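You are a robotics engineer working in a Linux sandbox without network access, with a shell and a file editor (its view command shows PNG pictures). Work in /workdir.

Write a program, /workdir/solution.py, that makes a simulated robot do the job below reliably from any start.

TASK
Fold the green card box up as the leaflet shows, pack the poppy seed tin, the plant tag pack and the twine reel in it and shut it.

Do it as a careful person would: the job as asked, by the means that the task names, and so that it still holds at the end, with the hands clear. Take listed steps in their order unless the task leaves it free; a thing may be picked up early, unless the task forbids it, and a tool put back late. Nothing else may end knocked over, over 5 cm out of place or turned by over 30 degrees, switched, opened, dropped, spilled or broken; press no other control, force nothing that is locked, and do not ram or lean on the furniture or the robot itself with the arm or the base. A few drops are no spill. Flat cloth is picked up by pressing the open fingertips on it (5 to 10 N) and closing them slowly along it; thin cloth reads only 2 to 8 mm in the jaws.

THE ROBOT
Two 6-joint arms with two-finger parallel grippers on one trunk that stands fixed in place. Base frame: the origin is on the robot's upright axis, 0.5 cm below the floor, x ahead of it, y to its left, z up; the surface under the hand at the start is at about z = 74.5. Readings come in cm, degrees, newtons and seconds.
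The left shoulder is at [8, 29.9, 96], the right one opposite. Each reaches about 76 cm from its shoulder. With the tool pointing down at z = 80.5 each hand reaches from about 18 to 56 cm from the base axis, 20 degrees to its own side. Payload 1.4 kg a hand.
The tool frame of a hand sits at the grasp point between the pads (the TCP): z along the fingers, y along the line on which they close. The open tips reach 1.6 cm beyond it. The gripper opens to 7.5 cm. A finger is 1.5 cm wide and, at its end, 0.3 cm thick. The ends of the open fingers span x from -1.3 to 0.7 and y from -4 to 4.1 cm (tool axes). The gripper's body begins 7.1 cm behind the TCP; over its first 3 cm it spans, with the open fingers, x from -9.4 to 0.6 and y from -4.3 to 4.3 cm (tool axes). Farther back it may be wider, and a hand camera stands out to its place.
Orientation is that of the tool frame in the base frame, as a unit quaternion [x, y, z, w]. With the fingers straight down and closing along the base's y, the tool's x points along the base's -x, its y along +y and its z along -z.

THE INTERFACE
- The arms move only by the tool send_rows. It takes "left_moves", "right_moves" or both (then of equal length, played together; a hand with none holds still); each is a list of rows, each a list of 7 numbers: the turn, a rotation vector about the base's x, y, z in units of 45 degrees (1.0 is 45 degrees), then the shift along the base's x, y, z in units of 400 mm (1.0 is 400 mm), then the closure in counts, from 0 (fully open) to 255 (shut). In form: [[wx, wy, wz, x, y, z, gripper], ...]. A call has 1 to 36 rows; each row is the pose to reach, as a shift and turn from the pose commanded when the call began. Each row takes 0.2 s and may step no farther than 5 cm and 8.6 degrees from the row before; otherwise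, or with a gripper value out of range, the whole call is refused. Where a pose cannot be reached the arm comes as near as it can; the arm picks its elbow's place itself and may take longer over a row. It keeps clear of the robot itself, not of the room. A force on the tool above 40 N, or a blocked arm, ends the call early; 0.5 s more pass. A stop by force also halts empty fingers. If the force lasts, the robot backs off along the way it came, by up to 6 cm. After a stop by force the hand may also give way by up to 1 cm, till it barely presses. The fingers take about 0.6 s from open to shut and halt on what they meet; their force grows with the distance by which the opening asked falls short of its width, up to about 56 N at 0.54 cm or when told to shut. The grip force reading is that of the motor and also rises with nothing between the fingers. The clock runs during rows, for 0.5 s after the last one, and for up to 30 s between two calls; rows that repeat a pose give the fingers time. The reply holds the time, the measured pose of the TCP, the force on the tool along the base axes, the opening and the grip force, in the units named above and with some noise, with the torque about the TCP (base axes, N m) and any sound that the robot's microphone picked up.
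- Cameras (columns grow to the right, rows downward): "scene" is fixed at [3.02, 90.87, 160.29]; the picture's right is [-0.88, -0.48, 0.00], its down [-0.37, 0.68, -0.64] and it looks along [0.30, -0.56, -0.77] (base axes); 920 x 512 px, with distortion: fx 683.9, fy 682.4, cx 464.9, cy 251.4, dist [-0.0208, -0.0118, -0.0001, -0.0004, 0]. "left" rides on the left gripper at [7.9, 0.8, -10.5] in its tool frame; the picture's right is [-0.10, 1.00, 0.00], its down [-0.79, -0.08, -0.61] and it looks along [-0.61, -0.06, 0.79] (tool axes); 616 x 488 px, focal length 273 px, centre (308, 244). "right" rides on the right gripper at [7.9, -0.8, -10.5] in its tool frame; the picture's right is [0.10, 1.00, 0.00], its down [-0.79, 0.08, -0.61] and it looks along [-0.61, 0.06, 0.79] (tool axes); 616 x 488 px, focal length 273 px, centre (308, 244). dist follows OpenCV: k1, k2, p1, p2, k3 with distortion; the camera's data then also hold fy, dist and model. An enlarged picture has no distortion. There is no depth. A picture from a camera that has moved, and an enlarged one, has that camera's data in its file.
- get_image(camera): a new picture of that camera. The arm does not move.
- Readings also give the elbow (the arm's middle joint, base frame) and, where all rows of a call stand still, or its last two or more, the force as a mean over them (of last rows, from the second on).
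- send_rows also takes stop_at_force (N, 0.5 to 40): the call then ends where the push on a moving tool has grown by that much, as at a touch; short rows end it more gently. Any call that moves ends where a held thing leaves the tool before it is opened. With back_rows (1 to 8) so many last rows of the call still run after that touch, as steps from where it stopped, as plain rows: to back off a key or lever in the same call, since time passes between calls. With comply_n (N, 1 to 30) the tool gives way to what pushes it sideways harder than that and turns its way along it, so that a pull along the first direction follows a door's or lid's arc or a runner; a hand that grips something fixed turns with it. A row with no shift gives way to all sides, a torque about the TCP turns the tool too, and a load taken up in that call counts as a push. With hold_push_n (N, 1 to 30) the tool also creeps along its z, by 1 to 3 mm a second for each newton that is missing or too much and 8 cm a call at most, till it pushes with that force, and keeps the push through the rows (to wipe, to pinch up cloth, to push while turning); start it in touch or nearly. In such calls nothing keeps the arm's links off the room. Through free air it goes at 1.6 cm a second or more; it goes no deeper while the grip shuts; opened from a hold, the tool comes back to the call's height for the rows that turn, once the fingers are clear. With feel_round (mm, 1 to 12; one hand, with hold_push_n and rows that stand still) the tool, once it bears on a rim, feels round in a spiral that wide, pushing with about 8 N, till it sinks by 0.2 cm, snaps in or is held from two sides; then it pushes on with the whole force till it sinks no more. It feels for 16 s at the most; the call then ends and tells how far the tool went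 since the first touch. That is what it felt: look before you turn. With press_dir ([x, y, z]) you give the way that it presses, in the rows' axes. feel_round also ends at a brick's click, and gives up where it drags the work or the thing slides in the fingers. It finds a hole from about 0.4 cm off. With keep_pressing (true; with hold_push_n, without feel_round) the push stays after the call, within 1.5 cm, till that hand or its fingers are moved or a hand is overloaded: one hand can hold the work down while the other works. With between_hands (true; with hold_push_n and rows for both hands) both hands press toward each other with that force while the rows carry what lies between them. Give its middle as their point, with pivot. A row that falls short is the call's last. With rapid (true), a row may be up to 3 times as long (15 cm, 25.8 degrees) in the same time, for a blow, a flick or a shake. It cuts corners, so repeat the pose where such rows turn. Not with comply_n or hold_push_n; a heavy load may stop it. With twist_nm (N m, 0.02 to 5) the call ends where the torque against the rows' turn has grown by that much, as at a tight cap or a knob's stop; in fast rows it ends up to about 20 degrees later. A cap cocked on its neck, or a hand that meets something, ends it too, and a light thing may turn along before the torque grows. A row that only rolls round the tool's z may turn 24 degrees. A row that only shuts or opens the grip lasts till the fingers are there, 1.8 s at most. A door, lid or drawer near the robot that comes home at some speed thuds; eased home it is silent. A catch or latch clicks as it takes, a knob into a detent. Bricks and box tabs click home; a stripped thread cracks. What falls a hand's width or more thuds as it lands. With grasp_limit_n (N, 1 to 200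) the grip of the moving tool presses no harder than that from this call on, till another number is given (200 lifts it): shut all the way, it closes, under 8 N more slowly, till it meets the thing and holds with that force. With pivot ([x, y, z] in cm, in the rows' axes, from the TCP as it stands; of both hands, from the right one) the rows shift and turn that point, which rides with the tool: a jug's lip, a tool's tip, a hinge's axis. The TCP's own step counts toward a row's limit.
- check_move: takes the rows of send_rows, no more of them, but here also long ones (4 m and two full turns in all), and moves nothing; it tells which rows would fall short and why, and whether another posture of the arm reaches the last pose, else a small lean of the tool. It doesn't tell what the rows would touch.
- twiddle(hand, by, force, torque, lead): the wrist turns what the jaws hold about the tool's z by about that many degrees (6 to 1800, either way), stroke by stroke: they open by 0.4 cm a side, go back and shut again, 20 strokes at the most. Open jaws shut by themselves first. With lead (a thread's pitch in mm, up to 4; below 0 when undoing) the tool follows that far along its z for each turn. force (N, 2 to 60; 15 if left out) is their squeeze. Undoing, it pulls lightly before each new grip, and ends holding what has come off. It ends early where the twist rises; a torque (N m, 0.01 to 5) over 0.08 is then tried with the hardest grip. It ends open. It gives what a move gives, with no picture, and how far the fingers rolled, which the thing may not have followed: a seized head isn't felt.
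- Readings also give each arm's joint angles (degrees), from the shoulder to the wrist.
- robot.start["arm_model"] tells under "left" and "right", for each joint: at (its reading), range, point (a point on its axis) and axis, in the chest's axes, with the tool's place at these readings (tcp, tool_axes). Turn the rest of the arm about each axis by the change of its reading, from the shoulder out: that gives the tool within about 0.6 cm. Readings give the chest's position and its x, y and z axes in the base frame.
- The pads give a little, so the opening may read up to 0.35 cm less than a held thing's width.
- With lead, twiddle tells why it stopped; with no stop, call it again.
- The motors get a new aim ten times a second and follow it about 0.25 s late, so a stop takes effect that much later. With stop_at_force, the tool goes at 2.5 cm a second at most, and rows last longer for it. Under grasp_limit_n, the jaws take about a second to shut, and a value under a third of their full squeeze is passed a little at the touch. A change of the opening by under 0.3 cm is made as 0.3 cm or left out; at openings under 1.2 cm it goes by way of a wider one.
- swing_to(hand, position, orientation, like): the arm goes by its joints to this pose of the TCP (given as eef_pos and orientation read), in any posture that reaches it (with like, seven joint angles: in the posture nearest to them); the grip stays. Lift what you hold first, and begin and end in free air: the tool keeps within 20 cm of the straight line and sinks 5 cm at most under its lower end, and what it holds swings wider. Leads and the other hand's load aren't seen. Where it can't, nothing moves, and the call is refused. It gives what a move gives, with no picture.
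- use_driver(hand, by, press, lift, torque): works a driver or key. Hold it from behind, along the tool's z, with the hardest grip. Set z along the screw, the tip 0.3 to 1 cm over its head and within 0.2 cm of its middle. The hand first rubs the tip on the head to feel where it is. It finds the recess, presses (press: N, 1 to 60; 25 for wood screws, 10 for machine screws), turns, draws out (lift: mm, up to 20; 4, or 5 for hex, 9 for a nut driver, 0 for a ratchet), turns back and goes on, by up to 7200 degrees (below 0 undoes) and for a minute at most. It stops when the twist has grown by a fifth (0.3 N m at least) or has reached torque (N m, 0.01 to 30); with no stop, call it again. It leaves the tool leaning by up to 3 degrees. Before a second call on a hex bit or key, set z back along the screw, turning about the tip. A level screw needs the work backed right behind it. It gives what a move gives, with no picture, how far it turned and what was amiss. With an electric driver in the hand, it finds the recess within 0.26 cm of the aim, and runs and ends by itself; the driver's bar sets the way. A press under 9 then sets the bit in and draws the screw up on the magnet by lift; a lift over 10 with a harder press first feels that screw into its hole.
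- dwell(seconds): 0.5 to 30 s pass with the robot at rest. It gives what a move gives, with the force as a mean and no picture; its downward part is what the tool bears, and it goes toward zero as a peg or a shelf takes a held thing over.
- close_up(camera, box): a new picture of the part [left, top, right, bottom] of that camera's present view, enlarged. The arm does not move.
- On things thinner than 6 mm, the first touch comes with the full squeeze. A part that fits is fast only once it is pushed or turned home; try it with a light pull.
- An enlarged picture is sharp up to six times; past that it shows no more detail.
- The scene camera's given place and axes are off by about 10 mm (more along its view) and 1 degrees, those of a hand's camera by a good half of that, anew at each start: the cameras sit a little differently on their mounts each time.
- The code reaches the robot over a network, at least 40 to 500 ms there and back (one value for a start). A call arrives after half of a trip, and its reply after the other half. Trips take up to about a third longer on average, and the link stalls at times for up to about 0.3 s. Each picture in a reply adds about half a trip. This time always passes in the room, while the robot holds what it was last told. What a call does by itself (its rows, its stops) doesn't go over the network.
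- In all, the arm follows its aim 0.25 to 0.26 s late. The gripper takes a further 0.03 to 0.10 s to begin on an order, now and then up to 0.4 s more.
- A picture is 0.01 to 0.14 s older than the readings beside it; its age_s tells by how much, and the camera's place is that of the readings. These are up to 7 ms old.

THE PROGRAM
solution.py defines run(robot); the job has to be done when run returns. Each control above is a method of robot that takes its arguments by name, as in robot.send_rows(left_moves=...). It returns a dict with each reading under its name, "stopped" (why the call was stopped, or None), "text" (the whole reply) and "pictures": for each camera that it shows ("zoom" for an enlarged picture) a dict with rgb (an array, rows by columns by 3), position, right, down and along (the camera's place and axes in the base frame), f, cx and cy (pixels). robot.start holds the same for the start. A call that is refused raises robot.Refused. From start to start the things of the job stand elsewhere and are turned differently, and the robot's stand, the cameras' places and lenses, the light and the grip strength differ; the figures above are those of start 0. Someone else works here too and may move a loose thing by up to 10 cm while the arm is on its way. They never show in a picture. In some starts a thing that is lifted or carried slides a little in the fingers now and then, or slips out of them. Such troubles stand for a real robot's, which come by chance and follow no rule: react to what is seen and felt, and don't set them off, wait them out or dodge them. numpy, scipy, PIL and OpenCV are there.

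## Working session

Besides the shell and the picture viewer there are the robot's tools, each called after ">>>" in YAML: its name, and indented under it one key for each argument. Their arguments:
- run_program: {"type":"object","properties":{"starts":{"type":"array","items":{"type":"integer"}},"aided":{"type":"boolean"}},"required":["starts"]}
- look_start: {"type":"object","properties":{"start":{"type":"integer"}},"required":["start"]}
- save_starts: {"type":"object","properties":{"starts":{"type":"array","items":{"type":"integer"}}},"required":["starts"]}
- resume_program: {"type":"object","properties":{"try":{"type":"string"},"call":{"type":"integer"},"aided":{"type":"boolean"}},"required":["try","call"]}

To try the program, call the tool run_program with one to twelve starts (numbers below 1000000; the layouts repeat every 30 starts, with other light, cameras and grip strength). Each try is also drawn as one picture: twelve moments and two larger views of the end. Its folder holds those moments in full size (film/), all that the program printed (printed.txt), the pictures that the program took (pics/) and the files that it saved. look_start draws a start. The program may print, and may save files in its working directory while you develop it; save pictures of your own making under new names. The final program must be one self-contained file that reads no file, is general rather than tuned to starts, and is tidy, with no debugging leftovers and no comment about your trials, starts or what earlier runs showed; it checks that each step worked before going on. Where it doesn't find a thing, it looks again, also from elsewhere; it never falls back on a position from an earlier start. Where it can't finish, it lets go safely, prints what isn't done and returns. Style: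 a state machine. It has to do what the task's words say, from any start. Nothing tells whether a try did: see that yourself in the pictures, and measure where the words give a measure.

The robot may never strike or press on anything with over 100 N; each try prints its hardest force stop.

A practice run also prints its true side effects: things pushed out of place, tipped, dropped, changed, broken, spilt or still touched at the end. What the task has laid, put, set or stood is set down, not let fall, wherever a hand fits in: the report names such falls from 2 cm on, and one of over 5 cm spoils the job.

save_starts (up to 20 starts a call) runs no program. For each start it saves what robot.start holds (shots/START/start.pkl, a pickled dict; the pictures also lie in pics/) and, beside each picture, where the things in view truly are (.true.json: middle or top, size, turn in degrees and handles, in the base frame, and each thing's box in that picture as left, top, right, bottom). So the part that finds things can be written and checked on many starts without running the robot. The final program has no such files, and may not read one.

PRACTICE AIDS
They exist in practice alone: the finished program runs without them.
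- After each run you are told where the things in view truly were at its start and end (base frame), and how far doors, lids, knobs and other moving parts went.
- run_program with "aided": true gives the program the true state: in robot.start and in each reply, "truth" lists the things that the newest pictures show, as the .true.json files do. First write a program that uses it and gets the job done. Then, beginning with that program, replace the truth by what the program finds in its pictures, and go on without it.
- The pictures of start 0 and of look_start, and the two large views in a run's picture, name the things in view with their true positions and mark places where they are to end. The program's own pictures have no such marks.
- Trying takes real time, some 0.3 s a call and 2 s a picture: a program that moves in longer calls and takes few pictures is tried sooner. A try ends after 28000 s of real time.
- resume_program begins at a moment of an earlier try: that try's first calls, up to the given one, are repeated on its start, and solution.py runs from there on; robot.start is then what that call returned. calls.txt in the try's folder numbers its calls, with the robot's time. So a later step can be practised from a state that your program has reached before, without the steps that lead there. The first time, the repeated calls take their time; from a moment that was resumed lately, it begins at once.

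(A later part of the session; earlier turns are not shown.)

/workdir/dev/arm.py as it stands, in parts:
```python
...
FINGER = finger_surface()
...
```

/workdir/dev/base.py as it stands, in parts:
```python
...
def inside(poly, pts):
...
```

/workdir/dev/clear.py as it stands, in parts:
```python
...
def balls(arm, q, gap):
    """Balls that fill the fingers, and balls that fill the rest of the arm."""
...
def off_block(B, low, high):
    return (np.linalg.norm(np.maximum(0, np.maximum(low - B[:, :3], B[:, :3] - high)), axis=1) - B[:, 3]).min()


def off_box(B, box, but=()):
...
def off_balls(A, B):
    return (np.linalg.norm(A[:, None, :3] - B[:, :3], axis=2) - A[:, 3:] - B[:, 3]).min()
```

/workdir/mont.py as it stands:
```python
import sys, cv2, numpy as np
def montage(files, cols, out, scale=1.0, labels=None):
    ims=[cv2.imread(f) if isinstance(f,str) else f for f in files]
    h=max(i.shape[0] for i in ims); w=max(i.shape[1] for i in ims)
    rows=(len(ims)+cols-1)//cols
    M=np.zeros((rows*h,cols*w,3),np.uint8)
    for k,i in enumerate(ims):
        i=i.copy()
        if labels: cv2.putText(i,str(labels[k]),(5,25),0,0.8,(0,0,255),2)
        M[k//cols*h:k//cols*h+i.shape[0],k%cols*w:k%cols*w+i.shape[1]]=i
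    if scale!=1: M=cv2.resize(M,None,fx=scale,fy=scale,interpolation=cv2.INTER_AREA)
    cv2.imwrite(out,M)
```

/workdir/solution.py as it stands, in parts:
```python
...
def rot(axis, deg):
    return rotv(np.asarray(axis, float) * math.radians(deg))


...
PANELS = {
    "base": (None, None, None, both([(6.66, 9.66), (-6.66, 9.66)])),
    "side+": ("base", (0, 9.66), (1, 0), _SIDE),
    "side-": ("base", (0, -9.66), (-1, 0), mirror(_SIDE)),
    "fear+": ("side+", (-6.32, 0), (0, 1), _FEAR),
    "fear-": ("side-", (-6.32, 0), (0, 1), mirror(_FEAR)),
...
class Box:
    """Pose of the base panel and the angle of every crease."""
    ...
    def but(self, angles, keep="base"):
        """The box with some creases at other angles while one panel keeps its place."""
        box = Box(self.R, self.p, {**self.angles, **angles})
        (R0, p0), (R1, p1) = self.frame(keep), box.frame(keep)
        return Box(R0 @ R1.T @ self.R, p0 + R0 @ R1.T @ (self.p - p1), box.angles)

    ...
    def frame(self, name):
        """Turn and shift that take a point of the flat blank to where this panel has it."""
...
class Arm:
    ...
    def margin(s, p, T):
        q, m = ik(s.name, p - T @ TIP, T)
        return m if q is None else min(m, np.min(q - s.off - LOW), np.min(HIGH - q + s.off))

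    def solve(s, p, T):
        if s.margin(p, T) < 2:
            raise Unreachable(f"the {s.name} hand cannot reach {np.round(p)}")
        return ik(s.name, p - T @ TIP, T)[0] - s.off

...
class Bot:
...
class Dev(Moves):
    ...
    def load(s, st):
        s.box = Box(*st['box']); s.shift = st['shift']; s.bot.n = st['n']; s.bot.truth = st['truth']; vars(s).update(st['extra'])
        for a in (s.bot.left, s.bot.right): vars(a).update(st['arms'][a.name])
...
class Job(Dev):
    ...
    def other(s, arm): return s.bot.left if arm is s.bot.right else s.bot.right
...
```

View /workdir/runs/050_start21/film.png

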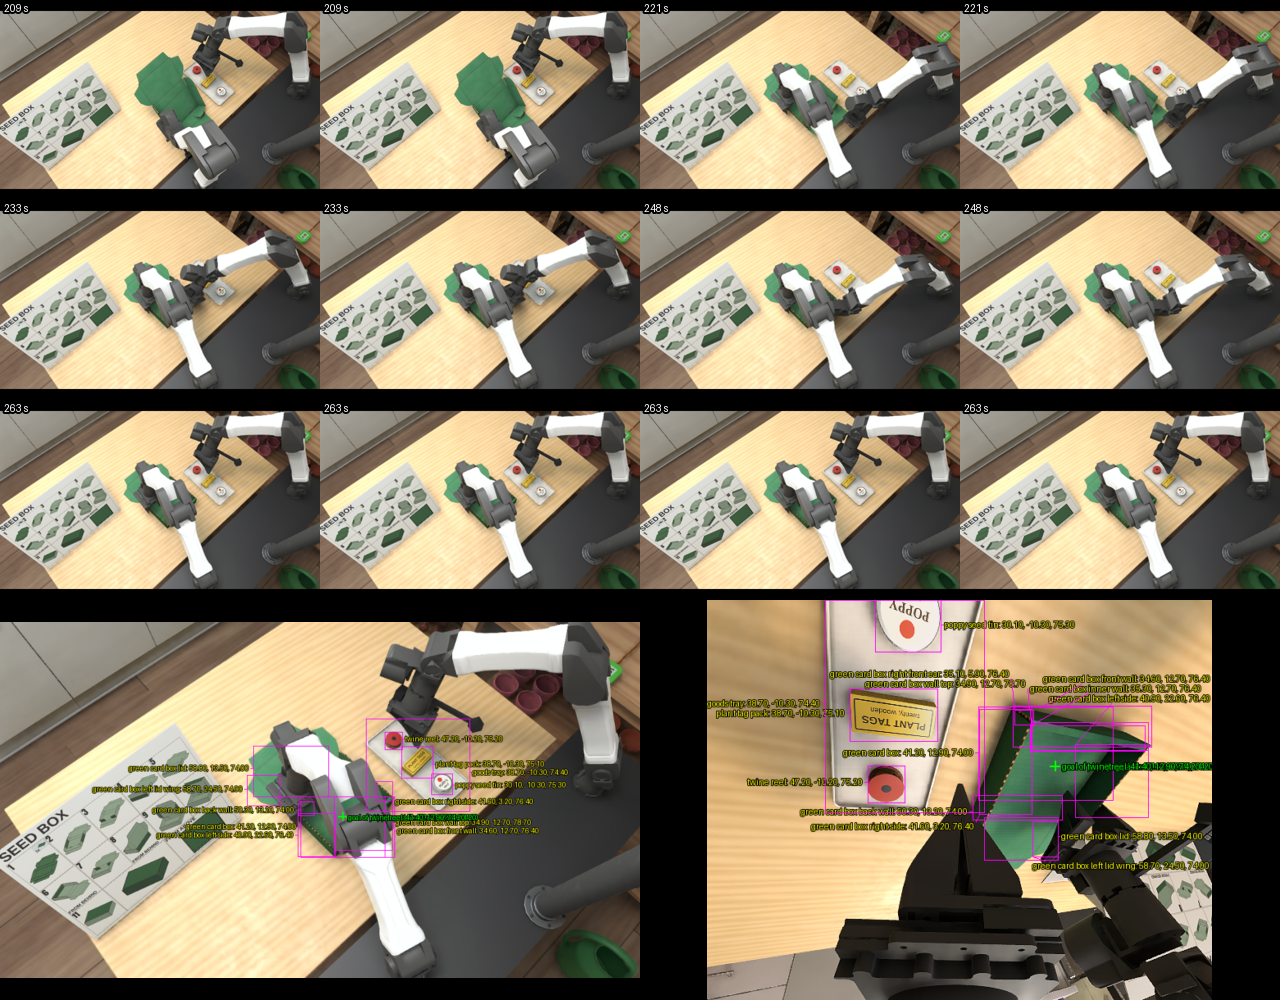

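View /workdir/start0/pics/000_scene.png

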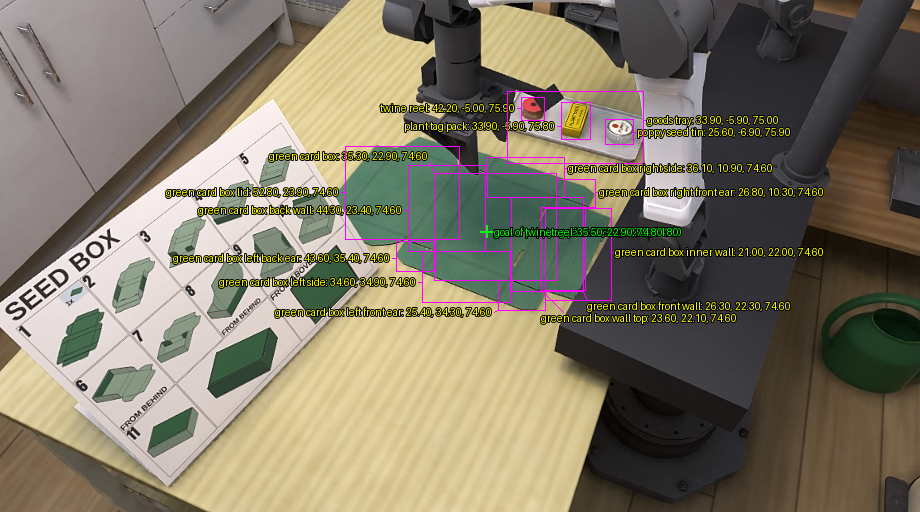

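```bash
cd /workdir && cat > /tmp/g2.py <<'EOF'
import sys
exec(open('solution.py').read()); exec(open('dev/clear.py').read())
from scipy.optimize import differential_evolution as DE
class F: start=pickle.load(open('shots/18/start.pkl','rb'))
bot=Bot(F); ZT=74.5; L,Rr=bot.left,bot.right
UP={"front": 90, "top": 90, "inner": 90, "side+": 90, "side-": 90, "fear+": 90, "fear-": 90,'bear+':85,'bear-':85}
GY=[0]
def slack(arm,p,R,gap,box,panel,other=None):
    m=arm.margin(p,R)
    if m<3: return dict(ik=(m-6)/5-1)
    fi,re_=balls(arm,arm.solve(p,R),gap); B=np.vstack([fi,re_]); y=GY[0]
    d=dict(ik=(m-6)/5,fin=2*off_box(fi,box,[panel])-.3,body=off_box(re_,box)-.7,table=(B[:,2]-B[:,3]).min()-ZT-.7,plate=off_block(B,[-20,-50,80],[14,50,91])-1,goods=off_block(B,[0,y-6,0],[70,y+4.5,ZT+2.6])-.7)
    if other is not None: d['arm']=off_balls(B,other)-2.5
    return d
def grip(panel,psi,flip):
    _,pt,ax,poly=PANELS[panel]; ax=np.array([*ax,0.]); out=np.cross(Z,ax)
    z=-(out*math.cos(math.radians(psi))+ax*math.sin(math.radians(psi))); return np.array([np.cross(flip*Z,z),flip*Z,z]).T
def pose(b,panel,spot,G):
    R,p=b.frame(panel); return p+R@[*spot,0],R@G
def worst(arm,panel,spot,G,boxes,other=None,gap0=4.0):
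    w={}
    for k,b in enumerate(boxes):
        for key,v in slack(arm,*pose(b,panel,spot,G),gap0 if k==0 else .3,b,panel,other(b) if other else None).items():
            if v<w.get(key,(9,))[0]: w[key]=(v,k)
    return w
def txt(w): return ' '.join('%s %.1f@%d'%(k,*v) for k,v in sorted(w.items(),key=lambda kv:kv[1])[:3])
def B0(x,y,h=0): return Box(rot(Z,h),np.array([x,y,ZT+.15])).but(UP)
def moved(b,d): return Box(b.R,b.p+d,b.angles)
def path(a,b,n): return [{k:a[k]+(b[k]-a[k])*t for k in a} for t in np.linspace(0,1,n)]
EOF
cat > /tmp/s1.py <<'EOF'
exec(open('/tmp/g2.py').read())
for y in (2,12,22):
  GY[0]=y-23
  for tilt in (75,90):
    res=[]
    for psi in (-35,-45,-50,-55):
      for u in (-1,1,3):
        for d in (0,4,8,12):
            b=B0(40.5,y); boxes=[moved(b.but({'back':tilt*t},'back'),[-d*t,0,0]) for t in np.linspace(0,1,4)]
            for flip in (1,-1):
                w=worst(L,'side+',(u,12.4),grip('side+',psi,flip),boxes,gap0=2.5); res.append((min(min(w.values())[0],.8)-d*.02,psi,u,d,flip,txt(w)))
    res.sort(reverse=True); print(y,tilt,*res[:2],sep='\n   ')
EOF
python3 /tmp/s1.py
```

```text
2
   75
   (np.float64(0.2559800765040854), -55, 1, 12, -1, 'table 0.5@0 ik 1.3@3 body 2.1@2')
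   (np.float64(0.25598007650405696), -55, 3, 12, -1, 'table 0.5@0 ik 1.7@3 body 2.3@0')
2
   90
   (-4.475396347815262, -55, 1, 12, -1, 'ik -4.2@3 table 0.5@0 body 2.1@1')
   (-4.563395032744203, -55, -1, 12, -1, 'ik -4.3@3 table 0.5@0 fin 1.1@0')
12
   75
   (0.56, -50, 3, 12, -1, 'ik 1.3@3 table 1.8@0 body 2.6@3')
   (0.56, -50, 1, 12, -1, 'ik 0.9@3 table 1.8@0 body 2.8@2')
12
   90
   (np.float64(-3.409956512635798), -55, 3, 12, -1, 'ik -3.2@3 table 0.5@0 body 2.3@0')
   (np.float64(-3.9271550274187197), -55, 1, 12, -1, 'ik -3.7@3 table 0.5@0 body 2.1@0')
22
   75
   (0.56, -50, 3, 12, -1, 'ik 1.5@3 table 1.8@0 body 2.6@3')
   (0.56, -50, 1, 12, -1, 'ik 1.1@3 table 1.8@0 body 2.8@1')
22
   90
   (np.float64(-3.0260565478805965), -55, 3, 12, -1, 'ik -2.8@3 table 0.5@0 body 2.3@0')
   (np.float64(-3.544267349867871), -55, 1, 12, -1, 'ik -3.3@3 table 0.5@0 body 2.1@0')
```

```bash
cd /workdir && cat > /tmp/s2.py <<'EOF'
exec(open('/tmp/g2.py').read())
def ok(panel,spot,G):
    return inside(PANELS[panel][3],np.array([(np.r_[spot,0]-G[:,2]*d+G[:,0]*e)[:2] for d,e in ((0,-.55),(0,.45),(1.5,.45),(1.5,-1.4))])).all()
def best(arm,panel,boxes,n=1):
    res=[]; sd=1 if panel[-1]=='+' else -1
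    for psi in range(0,91,10):
      for flip in (1,-1):
        for spot in ((20.2,10.8),(19.5,11.6),(19,12.3),(17,11)):
            sp=(spot[0],spot[1]*sd); G=grip(panel,psi*sd,flip)
            if not ok(panel,sp,G): continue
            w=worst(arm,panel,sp,G,boxes); res.append((round(min(min(w.values())[0],1)+w['ik'][0]*.02,2),psi,flip,spot,txt(w)))
    res.sort(reverse=True); return ' || '.join('%.1f psi %d flip %d %s %s'%r for r in res[:n])
for y in (2,17):
  GY[0]=y-21
  for x in (33,37):
    b=B0(x,y); print(x,y)
    S=lambda *P:[b.but(s) for s in sum(P,[])]
    up=path({'back':36},{'back':90},3); tw=lambda w,st={'back':90}:path({**st,w:0},{**st,w:135},5)
    print('  up     ',best(L,'wing+',S(up)))
    print('  lid    ',best(L,'wing+',S(up,path({'back':90,'lid':30},{'back':90,'lid':60},2))))
    print('  twist  ',best(L,'wing+',S(tw('wing+'))))
    print('  all    ',best(L,'wing+',S(up,path({'back':90,'lid':30},{'back':90,'lid':60},2),tw('wing+'))))
    print('  twist r',best(Rr,'wing-',S(tw('wing-'))))
    print('  twist r2',best(Rr,'wing-',S(tw('wing-',{'back':51,'lid':32}))))
EOF
python3 /tmp/s2.py
```

```text
33 2
  up      -4.0 psi 10 flip 1 (17, 11) ik -4.0@0 table -0.3@1 fin 3.1@1
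  lid     -4.0 psi 10 flip 1 (17, 11) ik -4.0@0 table -0.6@4 fin 3.1@1
  twist   1.0 psi 30 flip -1 (19.5, 11.6) ik 1.2@4 body 1.8@4 fin 1.9@4
  all     -6.0 psi 20 flip -1 (17, 11) ik -5.9@0 body 0.8@8 plate 2.3@7
  twist r 0.5 psi 40 flip 1 (19.5, 11.6) fin 0.5@4 body 1.2@4 ik 1.9@4
  twist r2 1.0 psi 30 flip 1 (19.5, 11.6) ik 1.6@4 body 1.8@4 fin 1.9@4
37 2
  up      -5.0 psi 20 flip 1 (17, 11) ik -4.9@0 table 1.9@1 fin 3.0@1
  lid     -5.0 psi 20 flip 1 (17, 11) ik -4.9@0 table 0.6@4 fin 3.0@1
  twist   1.1 psi 30 flip -1 (19.5, 11.6) body 1.8@4 fin 1.9@4 ik 3.0@4
  all     -7.3 psi 10 flip -1 (17, 11) ik -7.2@0 body -0.7@8 table 1.1@1
  twist r 1.0 psi 30 flip 1 (19.5, 11.6) ik 1.6@4 body 1.8@4 fin 1.9@4
  twist r2 1.0 psi 30 flip 1 (19.5, 11.6) ik 1.7@4 body 1.8@4 fin 1.9@4
33 17
  up      -5.4 psi 20 flip 1 (17, 11) ik -5.3@1 fin 3.0@2 table 3.2@2
  lid     -5.4 psi 20 flip 1 (17, 11) ik -5.3@1 table -0.8@4 fin 3.0@3
  twist   -0.2 psi 40 flip -1 (20.2, 10.8) fin -0.2@4 ik -0.0@0 body 1.1@4
  all     -9.1 psi 40 flip -1 (17, 11) ik -8.9@0 body -0.5@9 fin -0.3@9
  twist r -2.0 psi 80 flip 1 (17, 11) body -2.0@4 ik -0.6@4 fin -0.3@1
  twist r2 -6.4 psi 80 flip 1 (17, 11) ik -6.3@4
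37 17
  up      -7.5 psi 10 flip 1 (20.2, 10.8) ik -7.4@0
  lid     -7.5 psi 10 flip 1 (20.2, 10.8) ik -7.4@0
  twist   0.1 psi 40 flip -1 (19.5, 11.6) ik 0.1@0 fin 0.5@4 body 1.2@4
  all     -10.1 psi 50 flip 1 (17, 11) ik -9.9@7 fin 0.8@9 body 1.7@9
  twist r -5.4 psi 80 flip 1 (17, 11) ik -5.3@4
  twist r2 -8.1 psi 90 flip -1 (17, 11) ik -7.9@4
```

```bash
cd /workdir && python3 - <<'EOF'
import json,glob,numpy as np
for i in range(30):
    T={}
    for f in glob.glob(f'shots/{i}/pics/*.true.json'):
        d=json.load(open(f)); d=d if isinstance(d,list) else d.get('things',d)
        for t in d: T[t['name']]=t
    if i==0: print([k for k in T if not k.startswith('green card box ')]); print({k:v for k,v in T.items() if 'leaf' in k or 'tray' in k or 'tin' in k})
    b=T['green card box']; l=[v for k,v in T.items() if 'leaf' in k]; tr=[v for k,v in T.items() if 'tray' in k]
    print(i,b['centre'][:2],round(b['yaw']+90),'leaf',l and (l[0]['centre'],l[0].get('yaw')),'tray',tr and (tr[0]['centre'][:2],tr[0].get('yaw')))
EOF
cat dev/top.py dev/rect.py
```

```text
['green card box', 'poppy seed tin', 'plant tag pack', 'twine reel', 'goods tray']
{'poppy seed tin': {'name': 'poppy seed tin', 'centre': [25.6, -6.9, 75.9], 'size': [4.9, 4.9, 2.0], 'yaw': -83.0, 'tilt': 0, 'foot_top_z': [74.9, 76.9]}, 'goods tray': {'name': 'goods tray', 'centre': [33.9, -5.9, 75.0], 'size': [12.4, 25.6, 1.1], 'yaw': -83.0, 'tilt': 0, 'foot_top_z': [74.5, 75.6], 'box': [0, 61, 129, 254]}}
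0 [35.3, 22.9] 3 leaf [] tray ([33.9, -5.9], -83.0)
1 [48.8, 17.5] 5 leaf [] tray ([49.4, -8.5], -85.0)
2 [40.4, 12.1] -5 leaf [] tray ([31.8, -13.7], -96.0)
3 [39.2, 28.5] 71 leaf [] tray ([45.4, -64.5], 87.0)
4 [45.6, 27.3] -4 leaf [] tray ([55.2, -57.3], 94.0)
5 [47.1, 33.2] 115 leaf [] tray []
6 [37.8, 21.5] -15 leaf [] tray ([33.5, -8.8], -89.0)
7 [50.1, 26.8] -4 leaf [] tray []
8 [49.3, 24.3] 3 leaf [] tray []
9 [38.9, 20.1] -6 leaf [] tray ([37.5, -9.4], -86.0)
10 [40.0, 11.5] -5 leaf [] tray ([36.4, -16.7], -86.0)
11 [40.2, 14.0] 4 leaf [] tray ([40.5, -12.0], -86.0)
12 [47.4, 20.6] -17 leaf [] tray ([42.4, -9.4], -90.0)
13 [48.3, 27.3] -11 leaf [] tray ([60.4, -58.2], 96.0)
14 [44.4, 12.4] -1 leaf [] tray ([42.7, -16.0], -86.0)
15 [44.6, 17.6] -9 leaf [] tray ([44.1, -66.4], 87.0)
16 [44.9, 21.7] -6 leaf [] tray ([41.6, -6.2], -92.0)
17 [41.9, 22.7] 0 leaf [] tray ([56.1, -61.1], 96.0)
18 [41.2, 8.8] -2 leaf [] tray ([39.7, -19.0], -86.0)
19 [34.8, 25.5] -7 leaf [] tray ([47.3, -58.2], 95.0)
20 [42.8, 18.6] -8 leaf [] tray ([35.6, -8.2], -91.0)
21 [43.7, 16.5] -1 leaf [] tray ([38.7, -10.3], -90.0)
22 [42.4, 11.8] -25 leaf [] tray ([35.3, -16.5], -92.0)
23 [44.2, 19.5] 2 leaf [] tray []
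24 [48.7, 17.5] -15 leaf [] tray ([46.1, -67.8], 86.0)
25 [32.9, 21.2] 5 leaf [] tray ([33.6, -4.8], -85.0)
26 [43.7, 12.6] 3 leaf [] tray ([43.6, -13.4], -87.0)
27 [48.7, 7.3] -7 leaf [] tray ([42.0, -21.2], -94.0)
28 [40.0, 6.4] -1 leaf [] tray ([36.7, -20.7], -92.0)
29 [43.4, 13.9] 2 leaf [] tray ([39.6, -12.9], -91.0)
import sys,pickle,json,numpy as np,cv2
sys.path.insert(0,'.')
from mont import montage
ims=[]
for st in map(int,sys.argv[1].split(',')):
    S=pickle.load(open(f'shots/{st}/start.pkl','rb')); T={t['name']:t for t in json.load(open(f'shots/{st}/pics/000_scene.true.json'))['things']}
    z=T['green card box']['centre'][2]; k=3
    X,Y=np.meshgrid(np.arange(95,0,-1/k),np.arange(70,-45,-1/k),indexing='ij'); P=np.stack([X,Y,0*X+z],-1)
    out=np.zeros(X.shape+(3,),np.uint8)
    for cam in ('scene',):
        p=S['pictures'][cam]; R=np.array([p['right'],p['down'],p['along']]).T; d=(P-p['position'])@R
        x=d[...,0]/d[...,2]; y=d[...,1]/d[...,2]; r2=x*x+y*y; D=p.get('dist',[0]*5); f=1+D[0]*r2+D[1]*r2*r2
        out=cv2.remap(p['rgb'][...,::-1].copy(),(x*f*p['f']+p['cx']).astype('f4'),(y*f*p.get('fy',p['f'])+p['cy']).astype('f4'),cv2.INTER_LINEAR)
    for x in (20,40,60): cv2.line(out,(0,(95-x)*k),(12,(95-x)*k),(0,0,255),2); cv2.line(out,(70*k-4,(95-x)*k),(70*k+4,(95-x)*k),(0,0,255),1)
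    cv2.putText(out,str(st),(5,22),0,.7,(0,0,255),2); ims.append(out)
montage(ims,5,'m.png')
import json,cv2,numpy as np
def load(f):
    j=json.load(open(f[:-4]+'.json')); j={k:(np.array(v) if isinstance(v,list) else v) for k,v in j.items()}; j['rgb']=cv2.imread(f)[:,:,::-1].copy(); return j
```

```bash
cd /workdir && python3 - <<'EOF'
import json,glob,numpy as np
for i in (3,4,5,7,8,13,15,17,19,23,24):
    T={}
    for f in glob.glob(f'shots/{i}/pics/*.true.json'):
        d=json.load(open(f)); d=d if isinstance(d,list) else d.get('things',d)
        for t in d: T[t['name']]=t
    print(i,{k:v['centre'][:2] for k,v in T.items() if not k.startswith('green card box ')})
EOF
python3 dev/top.py 0,3,5,7,13,19,22,25,27,28
```

```text
3 {'green card box': [39.2, 28.5], 'poppy seed tin': [31.1, -6.5], 'plant tag pack': [39.9, -7.1], 'twine reel': [48.8, -7.6], 'moisture meter': [18.8, -58.6], 'seedling tray': [45.4, -64.5]}
4 {'green card box': [45.6, 27.3], 'poppy seed tin': [33.5, -1.8], 'plant tag pack': [41.8, -1.1], 'twine reel': [50.1, -0.5], 'moisture meter': [27.9, -55.1], 'seedling tray': [55.2, -57.3]}
5 {'green card box': [47.1, 33.2], 'poppy seed tin': [42.0, -1.9], 'plant tag pack': [49.9, -1.5], 'twine reel': [57.9, -1.1], 'moisture meter': [34.6, -55.1]}
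7 {'green card box': [50.1, 26.8], 'poppy seed tin': [41.1, -3.1], 'plant tag pack': [49.0, -2.5], 'twine reel': [56.9, -1.9], 'moisture meter': [34.9, -56.4], 'copper watering jug': [14.2, -64.3]}
8 {'green card box': [49.3, 24.3], 'poppy seed tin': [41.2, -2.2], 'plant tag pack': [49.3, -1.7], 'twine reel': [57.3, -1.2], 'moisture meter': [34.3, -55.4], 'copper watering jug': [13.5, -62.9]}
13 {'green card box': [48.3, 27.3], 'poppy seed tin': [35.2, -4.3], 'plant tag pack': [44.1, -3.3], 'twine reel': [53.0, -2.2], 'moisture meter': [33.1, -56.7], 'seedling tray': [60.4, -58.2]}
15 {'green card box': [44.6, 17.6], 'poppy seed tin': [28.9, -8.6], 'plant tag pack': [37.8, -9.0], 'twine reel': [46.6, -9.4], 'moisture meter': [17.3, -60.9], 'seedling tray': [44.1, -66.4], 'copper watering jug': [-4.2, -66.2]}
17 {'green card box': [41.9, 22.7], 'poppy seed tin': [33.4, -6.0], 'plant tag pack': [41.6, -5.2], 'twine reel': [49.8, -4.4], 'moisture meter': [28.8, -59.5], 'seedling tray': [56.1, -61.1]}
19 {'green card box': [34.8, 25.5], 'plant tag pack': [31.1, -2.6], 'twine reel': [39.6, -1.8], 'moisture meter': [20.1, -56.2], 'seedling tray': [47.3, -58.2]}
23 {'green card box': [44.2, 19.5], 'poppy seed tin': [36.4, -10.4], 'plant tag pack': [44.8, -9.5], 'twine reel': [53.2, -8.6], 'moisture meter': [32.7, -63.9], 'copper watering jug': [12.3, -72.5]}
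24 {'green card box': [48.7, 17.5], 'poppy seed tin': [32.3, -9.6], 'plant tag pack': [41.4, -10.3], 'twine reel': [50.6, -11.0], 'moisture meter': [19.5, -61.5], 'seedling tray': [46.1, -67.8]}
```

View /workdir/m.png

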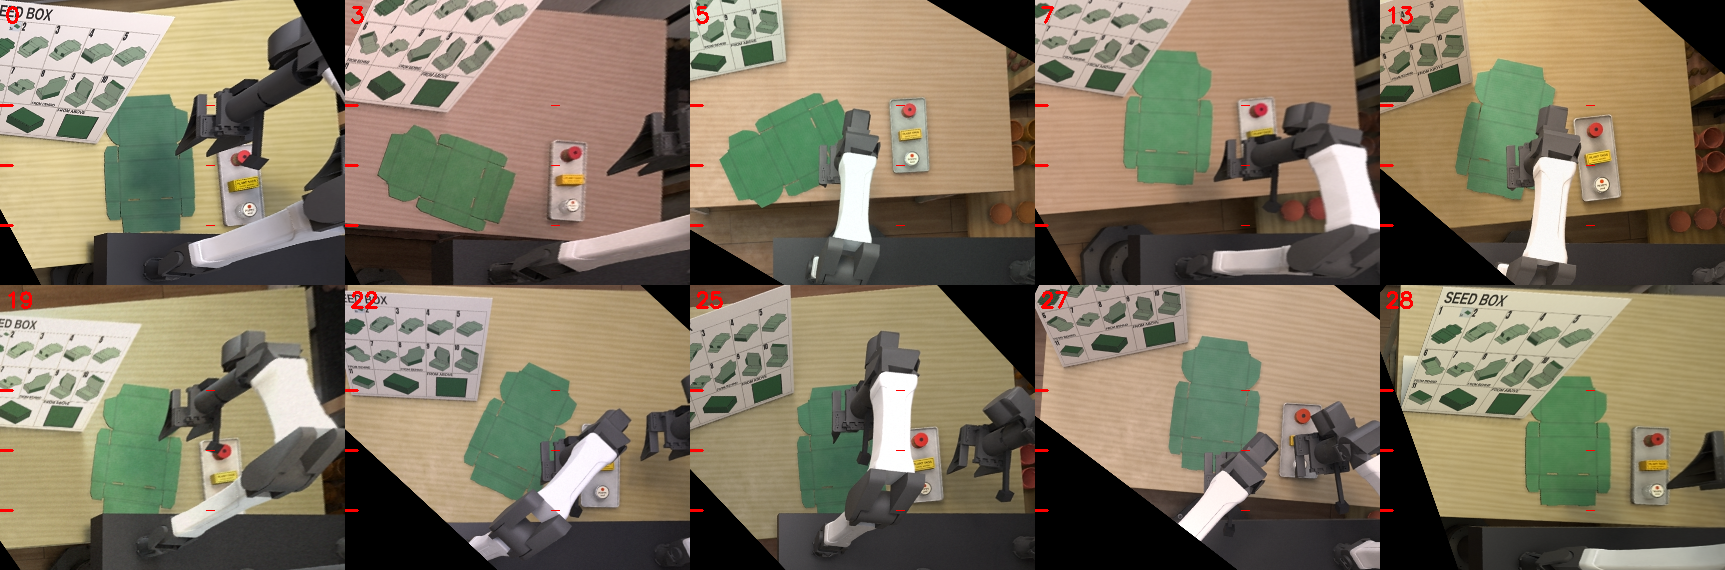

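```bash
cd /workdir && cat > /tmp/s3.py <<'EOF'
exec(open('/tmp/g2.py').read())
OBS=[([46,37,0],[99,99,ZT+25]),([51,24,0],[99,99,ZT+25]),([0,-30,0],[70,2.5,ZT+2.6]),([0,-30,0],[70,4.5,ZT+1.2]),([-20,-50,80],[14,50,91])]
FS=FINGER[::9]
def corners(b):
    out=[]
    for n,(_,_,_,poly) in PANELS.items():
        if n in('top','inner','fear+','fear-','bear+','bear-'): continue
        R,p=b.frame(n); out.append(np.array(poly)@R[:,:2].T+p)
    P=np.vstack(out); return np.c_[P,0*P[:,0]]
def slack2(arm,p,R,gap,box,panel):
    m=arm.margin(p,R)
    if m<3: return dict(ik=(m-6)/5-.5)
    fi,re_=balls(arm,arm.solve(p,R),gap); fi=fi[::3]; B=np.vstack([fi,re_]); C=corners(box); skip=['top','inner','fear+','fear-','base']
    return dict(ik=(m-6)/5,fin=2*off_box(fi,box,skip+[panel])-.3,body=off_box(re_,box,skip)-.7,table=(B[:,2]-B[:,3]).min()-ZT-.3,obs=min(off_block(B,*o) for o in OBS)-.7,bobs=min(off_block(C,*o) for o in OBS)-.7)
def ok(panel,spot,G):
    return inside(PANELS[panel][3],np.array([(np.r_[spot,0]-G[:,2]*d+G[:,0]*e)[:2] for d,e in ((0,-.55),(0,.45),(1.3,.45),(1.3,-1.2))])).all()
panel=sys.argv[1]; rest=float(sys.argv[2]); a0,a1=map(float,sys.argv[3:5]); extra=eval(sys.argv[5]) if len(sys.argv)>5 else {}
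def ev(x,flip):
    bx,by,h0,dx,dy,dh,e1,psi,al=x; G=grip(panel,psi,flip)
    spot={'wing+':(18.85+al*1.5,11.55),'wing-':(18.85+al*1.5,-11.55),'tuck':(25.9,al*6)}[panel]
    w={}
    for k,t in ((0,0),(3,1),(1,1/3),(2,2/3)):
        b=B0(bx+(dx-bx)*t,by+(dy-by)*t,h0+dh*t).but({'back':rest*(1+(e1-1)*t),**extra}).but({'back':rest},'back').but({panel:a0+(a1-a0)*t})
        for key,v in slack2(L,*pose(b,panel,spot,G),4 if k==0 else .3,b,panel).items():
            if v<w.get(key,(9,))[0]: w[key]=(v,k)
    return w
for flip in (1,-1):
    f=lambda x:(lambda w:-min(min(w.values())[0],1.5)-.05*sum(min(v[0],1.5) for v in w.values()) +abs(x[5])*.004+abs(x[7])*.004+abs(x[2])*.001)(ev(x,flip))
    r=DE(f,[(33,50),(12,35),(-70,110),(33,50),(12,35),(-70,70),(0,1),(-45,45),(-1,1)],maxiter=35,popsize=9,seed=1,polish=False)
    print(panel,rest,flip,r.x.round(1).tolist(),txt(ev(r.x,flip)),flush=True)
EOF
export OMP_NUM_THREADS=1; time ( (python3 /tmp/s3.py wing+ 38 15 145; python3 /tmp/s3.py tuck 38 10 145 "{'wing+':85,'wing-':85}") & (python3 /tmp/s3.py wing- 38 15 145;  python3 /tmp/s3.py tuck 25 10 145 "{'wing+':85,'wing-':85}"); wait )
```

```text
wing+ 38.0 1 [42.4, 13.6, 99.6, 42.9, 12.9, 60.1, 0.8, -4.4, 0.8] ik -1.1@0 bobs -0.7@3 body -0.0@3
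wing- 38.0 1 [38.3, 22.3, -57.3, 33.9, 20.3, 9.2, 1.0, -7.4, 0.2] ik 1.3@3 fin 1.4@3 bobs 1.4@0
wing- 38.0 -1 [49.8, 25.4, -58.9, 39.1, 34.8, -65.7, 0.4, 17.0, 0.9] ik -4.4@0 bobs -0.7@2 body 2.4@2
wing+ 38.0 -1 [46.5, 32.3, 84.5, 33.8, 15.8, 21.5, 0.2, 12.2, 1.0] bobs -0.7@0 obs 1.4@3 body 1.4@3
tuck 25.0 1 [37.7, 25.4, 77.5, 33.7, 34.2, -29.3, 0.5, -42.4, 1.0] bobs -0.7@0 fin -0.3@3 table 0.8@3
tuck 38.0 1 [33.5, 20.2, 66.1, 37.6, 34.7, -6.6, 0.3, -38.2, 0.9] bobs -0.7@0 fin -0.3@3 body 0.6@3
tuck 25.0 -1 [36.2, 13.8, 93.5, 34.7, 16.2, 0.5, 0.2, -6.7, 0.8] body 1.1@3 fin 1.1@3 bobs 1.3@0
tuck 38.0 -1 [39.6, 18.2, 107.6, 34.9, 22.5, 5.9, 0.4, 4.4, 0.7] body 0.8@3 fin 1.2@3 ik 1.4@3
real	0m46.315s
user	1m27.566s
sys	0m0.256s
```

```bash
cd /workdir && python3 - <<'EOF'
s=open('/tmp/s3.py').read().split("panel=sys.argv[1]")[0]
s=s.replace("OBS=[([46,37,0],[99,99,ZT+25]),([51,24,0],[99,99,ZT+25]),","OBS=[([lx+d,ly,0],[99,99,ZT+d+4]) for lx,ly in((46,37),(51,24)) for d in(0,5,10)]+[")
s=s.replace("FS=FINGER","""def off_block(B,low,high):
    d=np.maximum(low-B[:,:3],B[:,:3]-high); return (np.linalg.norm(np.maximum(0,d),axis=1)+np.minimum(d.max(1),0)-B[:,3]).min()
FS=FINGER""")
open('/tmp/g3.py','w').write(s)
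EOF
cat > /tmp/s4.py <<'EOF'
exec(open('/tmp/g3.py').read())
def ev(b0,panel,psi,flip,al,e1,a0,a1,rest):
    G=grip(panel,psi,flip); spot={'wing+':(18.85+al*1.5,11.55),'wing-':(18.85+al*1.5,-11.55),'tuck':(25.9,al*6)}[panel]; w={}
    for k,t in ((0,0),(3,1),(1,1/3),(2,2/3)):
        b=b0.but({'back':rest*(1+(e1-1)*t)}).but({'back':rest},'back').but({panel:a0+(a1-a0)*t})
        for key,v in slack2(L,*pose(b,panel,spot,G),6 if k==0 else .3,b,panel).items():
            if v<w.get(key,(9,))[0]: w[key]=(v,k)
        if min(w.values())[0]<-1.5: break
    return w
def best(b,panel,rest,psis,als,e1s,a0=30):
    res=[]
    for psi in psis:
      for flip in (1,-1):
        for al in als:
          for e1 in e1s:
            w=ev(b,panel,psi,flip,al,e1,a0,145,rest); res.append((round(min(min(w.values())[0],1)+.02*w['ik'][0],2),psi,flip,al,e1,txt(w)))
    return '%.1f psi %d flip %d al %.1f e1 %.1f %s'%max(res)
rest=float(sys.argv[1])
for x,y,h in ((34,17,0),(34,18,-20),(34,18,20),(34,18,45),(34,16,70)):
    b=B0(x,y,h); print(rest,x,y,h)
    if h<50:
      for p in ('wing+','wing-'): print('   ',p,best(b,p,rest,range(-30,31,15),(0,),(1,)))
    print('    tuck ',best(b.but({'wing+':87,'wing-':87}),'tuck',rest,range(-60,61,15),(-1,0,1),(1,.7,.4)))
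EOF
export OMP_NUM_THREADS=1; time ( python3 /tmp/s4.py 38 >/tmp/o1 & python3 /tmp/s4.py 49 >/tmp/o2; wait ); cat /tmp/o1 /tmp/o2
```

```text
38.0 34 17 0
    wing+ -0.7 psi -15 flip -1 al 0.0 e1 1.0 obs -0.7@0 fin 1.2@3 ik 1.6@0
    wing- -4.9 psi 30 flip -1 al 0.0 e1 1.0 ik -4.8@0
    tuck  -3.3 psi -60 flip 1 al -1.0 e1 1.0 ik -3.2@0
38.0 34 18 -20
    wing+ -1.5 psi -30 flip -1 al 0.0 e1 1.0 obs -1.5@0 ik -0.2@0 body 0.2@1
    wing- -1.2 psi 15 flip 1 al 0.0 e1 1.0 ik -1.2@0 bobs -0.3@3 fin 1.2@3
    tuck  -6.9 psi -60 flip 1 al -1.0 e1 1.0 ik -6.8@0
38.0 34 18 20
    wing+ 1.0 psi -15 flip -1 al 0.0 e1 1.0 fin 1.2@3 bobs 1.3@0 obs 1.7@0
    wing- -7.0 psi 30 flip -1 al 0.0 e1 1.0 ik -6.9@0
    tuck  -1.4 psi -60 flip -1 al 0.0 e1 0.4 ik -1.4@3 obs -0.8@2 body 0.7@2
38.0 34 18 45
    wing+ -4.4 psi 0 flip -1 al 0.0 e1 1.0 ik -4.3@3 bobs 1.2@0 obs 3.9@0
    wing- -8.9 psi 30 flip -1 al 0.0 e1 1.0 ik -8.7@0
    tuck  -1.6 psi -30 flip -1 al -1.0 e1 0.4 bobs -1.6@3 body -0.9@3 obs 0.2@3
38.0 34 16 70
    tuck  0.2 psi 0 flip -1 al 1.0 e1 0.7 ik 0.2@3 body 0.5@3 bobs 1.2@0
49.0 34 17 0
    wing+ 1.1 psi 15 flip -1 al 0.0 e1 1.0 body 1.1@3 obs 1.2@0 fin 1.5@3
    wing- -5.3 psi 30 flip -1 al 0.0 e1 1.0 ik -5.2@0
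    tuck  -1.5 psi -45 flip -1 al -1.0 e1 1.0 ik -1.5@0
49.0 34 18 -20
    wing+ -1.2 psi 0 flip -1 al 0.0 e1 1.0 ik -1.2@0 fin 1.3@3 bobs 1.4@3
    wing- -1.7 psi 0 flip -1 al 0.0 e1 1.0 ik -1.7@0
    tuck  -4.3 psi -60 flip 1 al -1.0 e1 1.0 ik -4.3@0
49.0 34 18 20
    wing+ -0.2 psi 0 flip -1 al 0.0 e1 1.0 ik -0.2@3 bobs 1.3@0 fin 1.3@3
    wing- -7.3 psi 30 flip -1 al 0.0 e1 1.0 ik -7.2@0
    tuck  -1.2 psi -30 flip 1 al -1.0 e1 0.4 ik -1.2@3 body 0.9@0 bobs 1.3@0
49.0 34 18 45
    wing+ -3.3 psi 30 flip -1 al 0.0 e1 1.0 ik -3.2@3 bobs 1.2@0 body 4.6@0
    wing- -9.2 psi 30 flip -1 al 0.0 e1 1.0 ik -9.0@0
    tuck  -1.3 psi 0 flip -1 al 1.0 e1 0.4 bobs -1.3@3 body -0.8@3 ik 0.2@0
49.0 34 16 70
    tuck  0.4 psi -15 flip -1 al 0.0 e1 0.4 body 0.3@3 fin 1.1@3 bobs 1.1@3
real	0m0.986s
user	0m1.637s
sys	0m0.093s
```

```bash
cd /workdir && cat > /tmp/s5.py <<'EOF'
exec(open('/tmp/s4.py').read().split("rest=float")[0])
rest=39
which=sys.argv[1]
res=[]
for x in (34,36,38):
  for y in (16,19,22):
    for h in {'wing-':(-60,-50,-40),'wing+':(10,20,30),'tuck':(70,80,90,100)}[which]:
        b=B0(x,y,h)
        if which=='tuck': r=best(b.but({'wing+':87,'wing-':87}),'tuck',rest,(-15,0,15),(0,.7),(.6,.4),20)
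        else: r=best(b,which,rest,(-15,0,15),(0,),(1,),20)
        res.append((float(r.split()[0]),x,y,h,r))
for r in sorted(res,reverse=True)[:7]: print(which,*r[1:])
EOF
for w in wing- wing+ tuck; do python3 /tmp/s5.py $w; done
```

```text
wing- 38 19 -50 1.0 psi 0 flip 1 al 0.0 e1 1.0 obs 1.1@0 ik 1.1@3 bobs 1.3@0
wing- 36 22 -50 1.0 psi 0 flip 1 al 0.0 e1 1.0 obs 1.1@0 fin 1.3@3 ik 1.4@3
wing- 36 19 -50 1.0 psi 0 flip 1 al 0.0 e1 1.0 obs 1.1@0 bobs 1.3@0 fin 1.3@3
wing- 34 22 -50 1.0 psi 0 flip 1 al 0.0 e1 1.0 obs 1.1@0 fin 1.3@3 ik 1.6@0
wing- 34 19 -50 1.0 psi 0 flip 1 al 0.0 e1 1.0 obs 1.1@0 bobs 1.3@0 fin 1.3@3
wing- 36 22 -40 0.2 psi 0 flip 1 al 0.0 e1 1.0 bobs 0.2@0 obs 1.1@0 fin 1.3@3
wing- 34 22 -40 0.2 psi 0 flip 1 al 0.0 e1 1.0 bobs 0.2@0 ik 0.3@0 obs 1.1@0
wing+ 34 22 20 1.0 psi 0 flip -1 al 0.0 e1 1.0 obs 1.1@0 fin 1.3@3 ik 1.6@0
wing+ 36 19 20 0.8 psi -15 flip -1 al 0.0 e1 1.0 obs 0.8@0 ik 0.8@0 fin 1.2@3
wing+ 34 22 30 0.7 psi -15 flip -1 al 0.0 e1 1.0 ik 0.7@0 bobs 0.9@0 fin 1.2@3
wing+ 36 22 30 0.6 psi -15 flip -1 al 0.0 e1 1.0 ik 0.6@3 bobs 0.7@0 fin 1.2@3
wing+ 34 19 20 0.6 psi -15 flip -1 al 0.0 e1 1.0 ik 0.5@0 obs 1.1@0 fin 1.2@3
wing+ 36 22 20 0.4 psi 0 flip -1 al 0.0 e1 1.0 bobs 0.4@0 obs 0.4@0 fin 1.3@3
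wing+ 38 19 20 -0.1 psi -15 flip -1 al 0.0 e1 1.0 obs -0.1@0 ik 1.1@0 bobs 1.2@0
tuck 38 22 100 0.5 psi 0 flip -1 al 0.7 e1 0.4 body 0.4@3 bobs 0.7@3 fin 1.2@3
tuck 38 19 100 0.5 psi 0 flip -1 al 0.7 e1 0.4 body 0.4@3 fin 1.2@3 bobs 2.1@3
tuck 36 22 100 0.5 psi 0 flip -1 al 0.7 e1 0.4 body 0.4@3 fin 1.2@3 bobs 2.4@3
tuck 36 19 100 0.5 psi 0 flip -1 al 0.7 e1 0.4 body 0.4@3 fin 1.2@3 table 2.7@3
tuck 36 19 90 0.5 psi 0 flip -1 al 0.7 e1 0.6 body 0.4@3 fin 1.2@3 ik 1.8@0
tuck 34 22 100 0.5 psi 0 flip -1 al 0.7 e1 0.4 body 0.4@3 fin 1.2@3 ik 2.5@0
tuck 34 19 100 0.5 psi 0 flip -1 al 0.7 e1 0.4 body 0.4@3 fin 1.2@3 table 2.7@3
```

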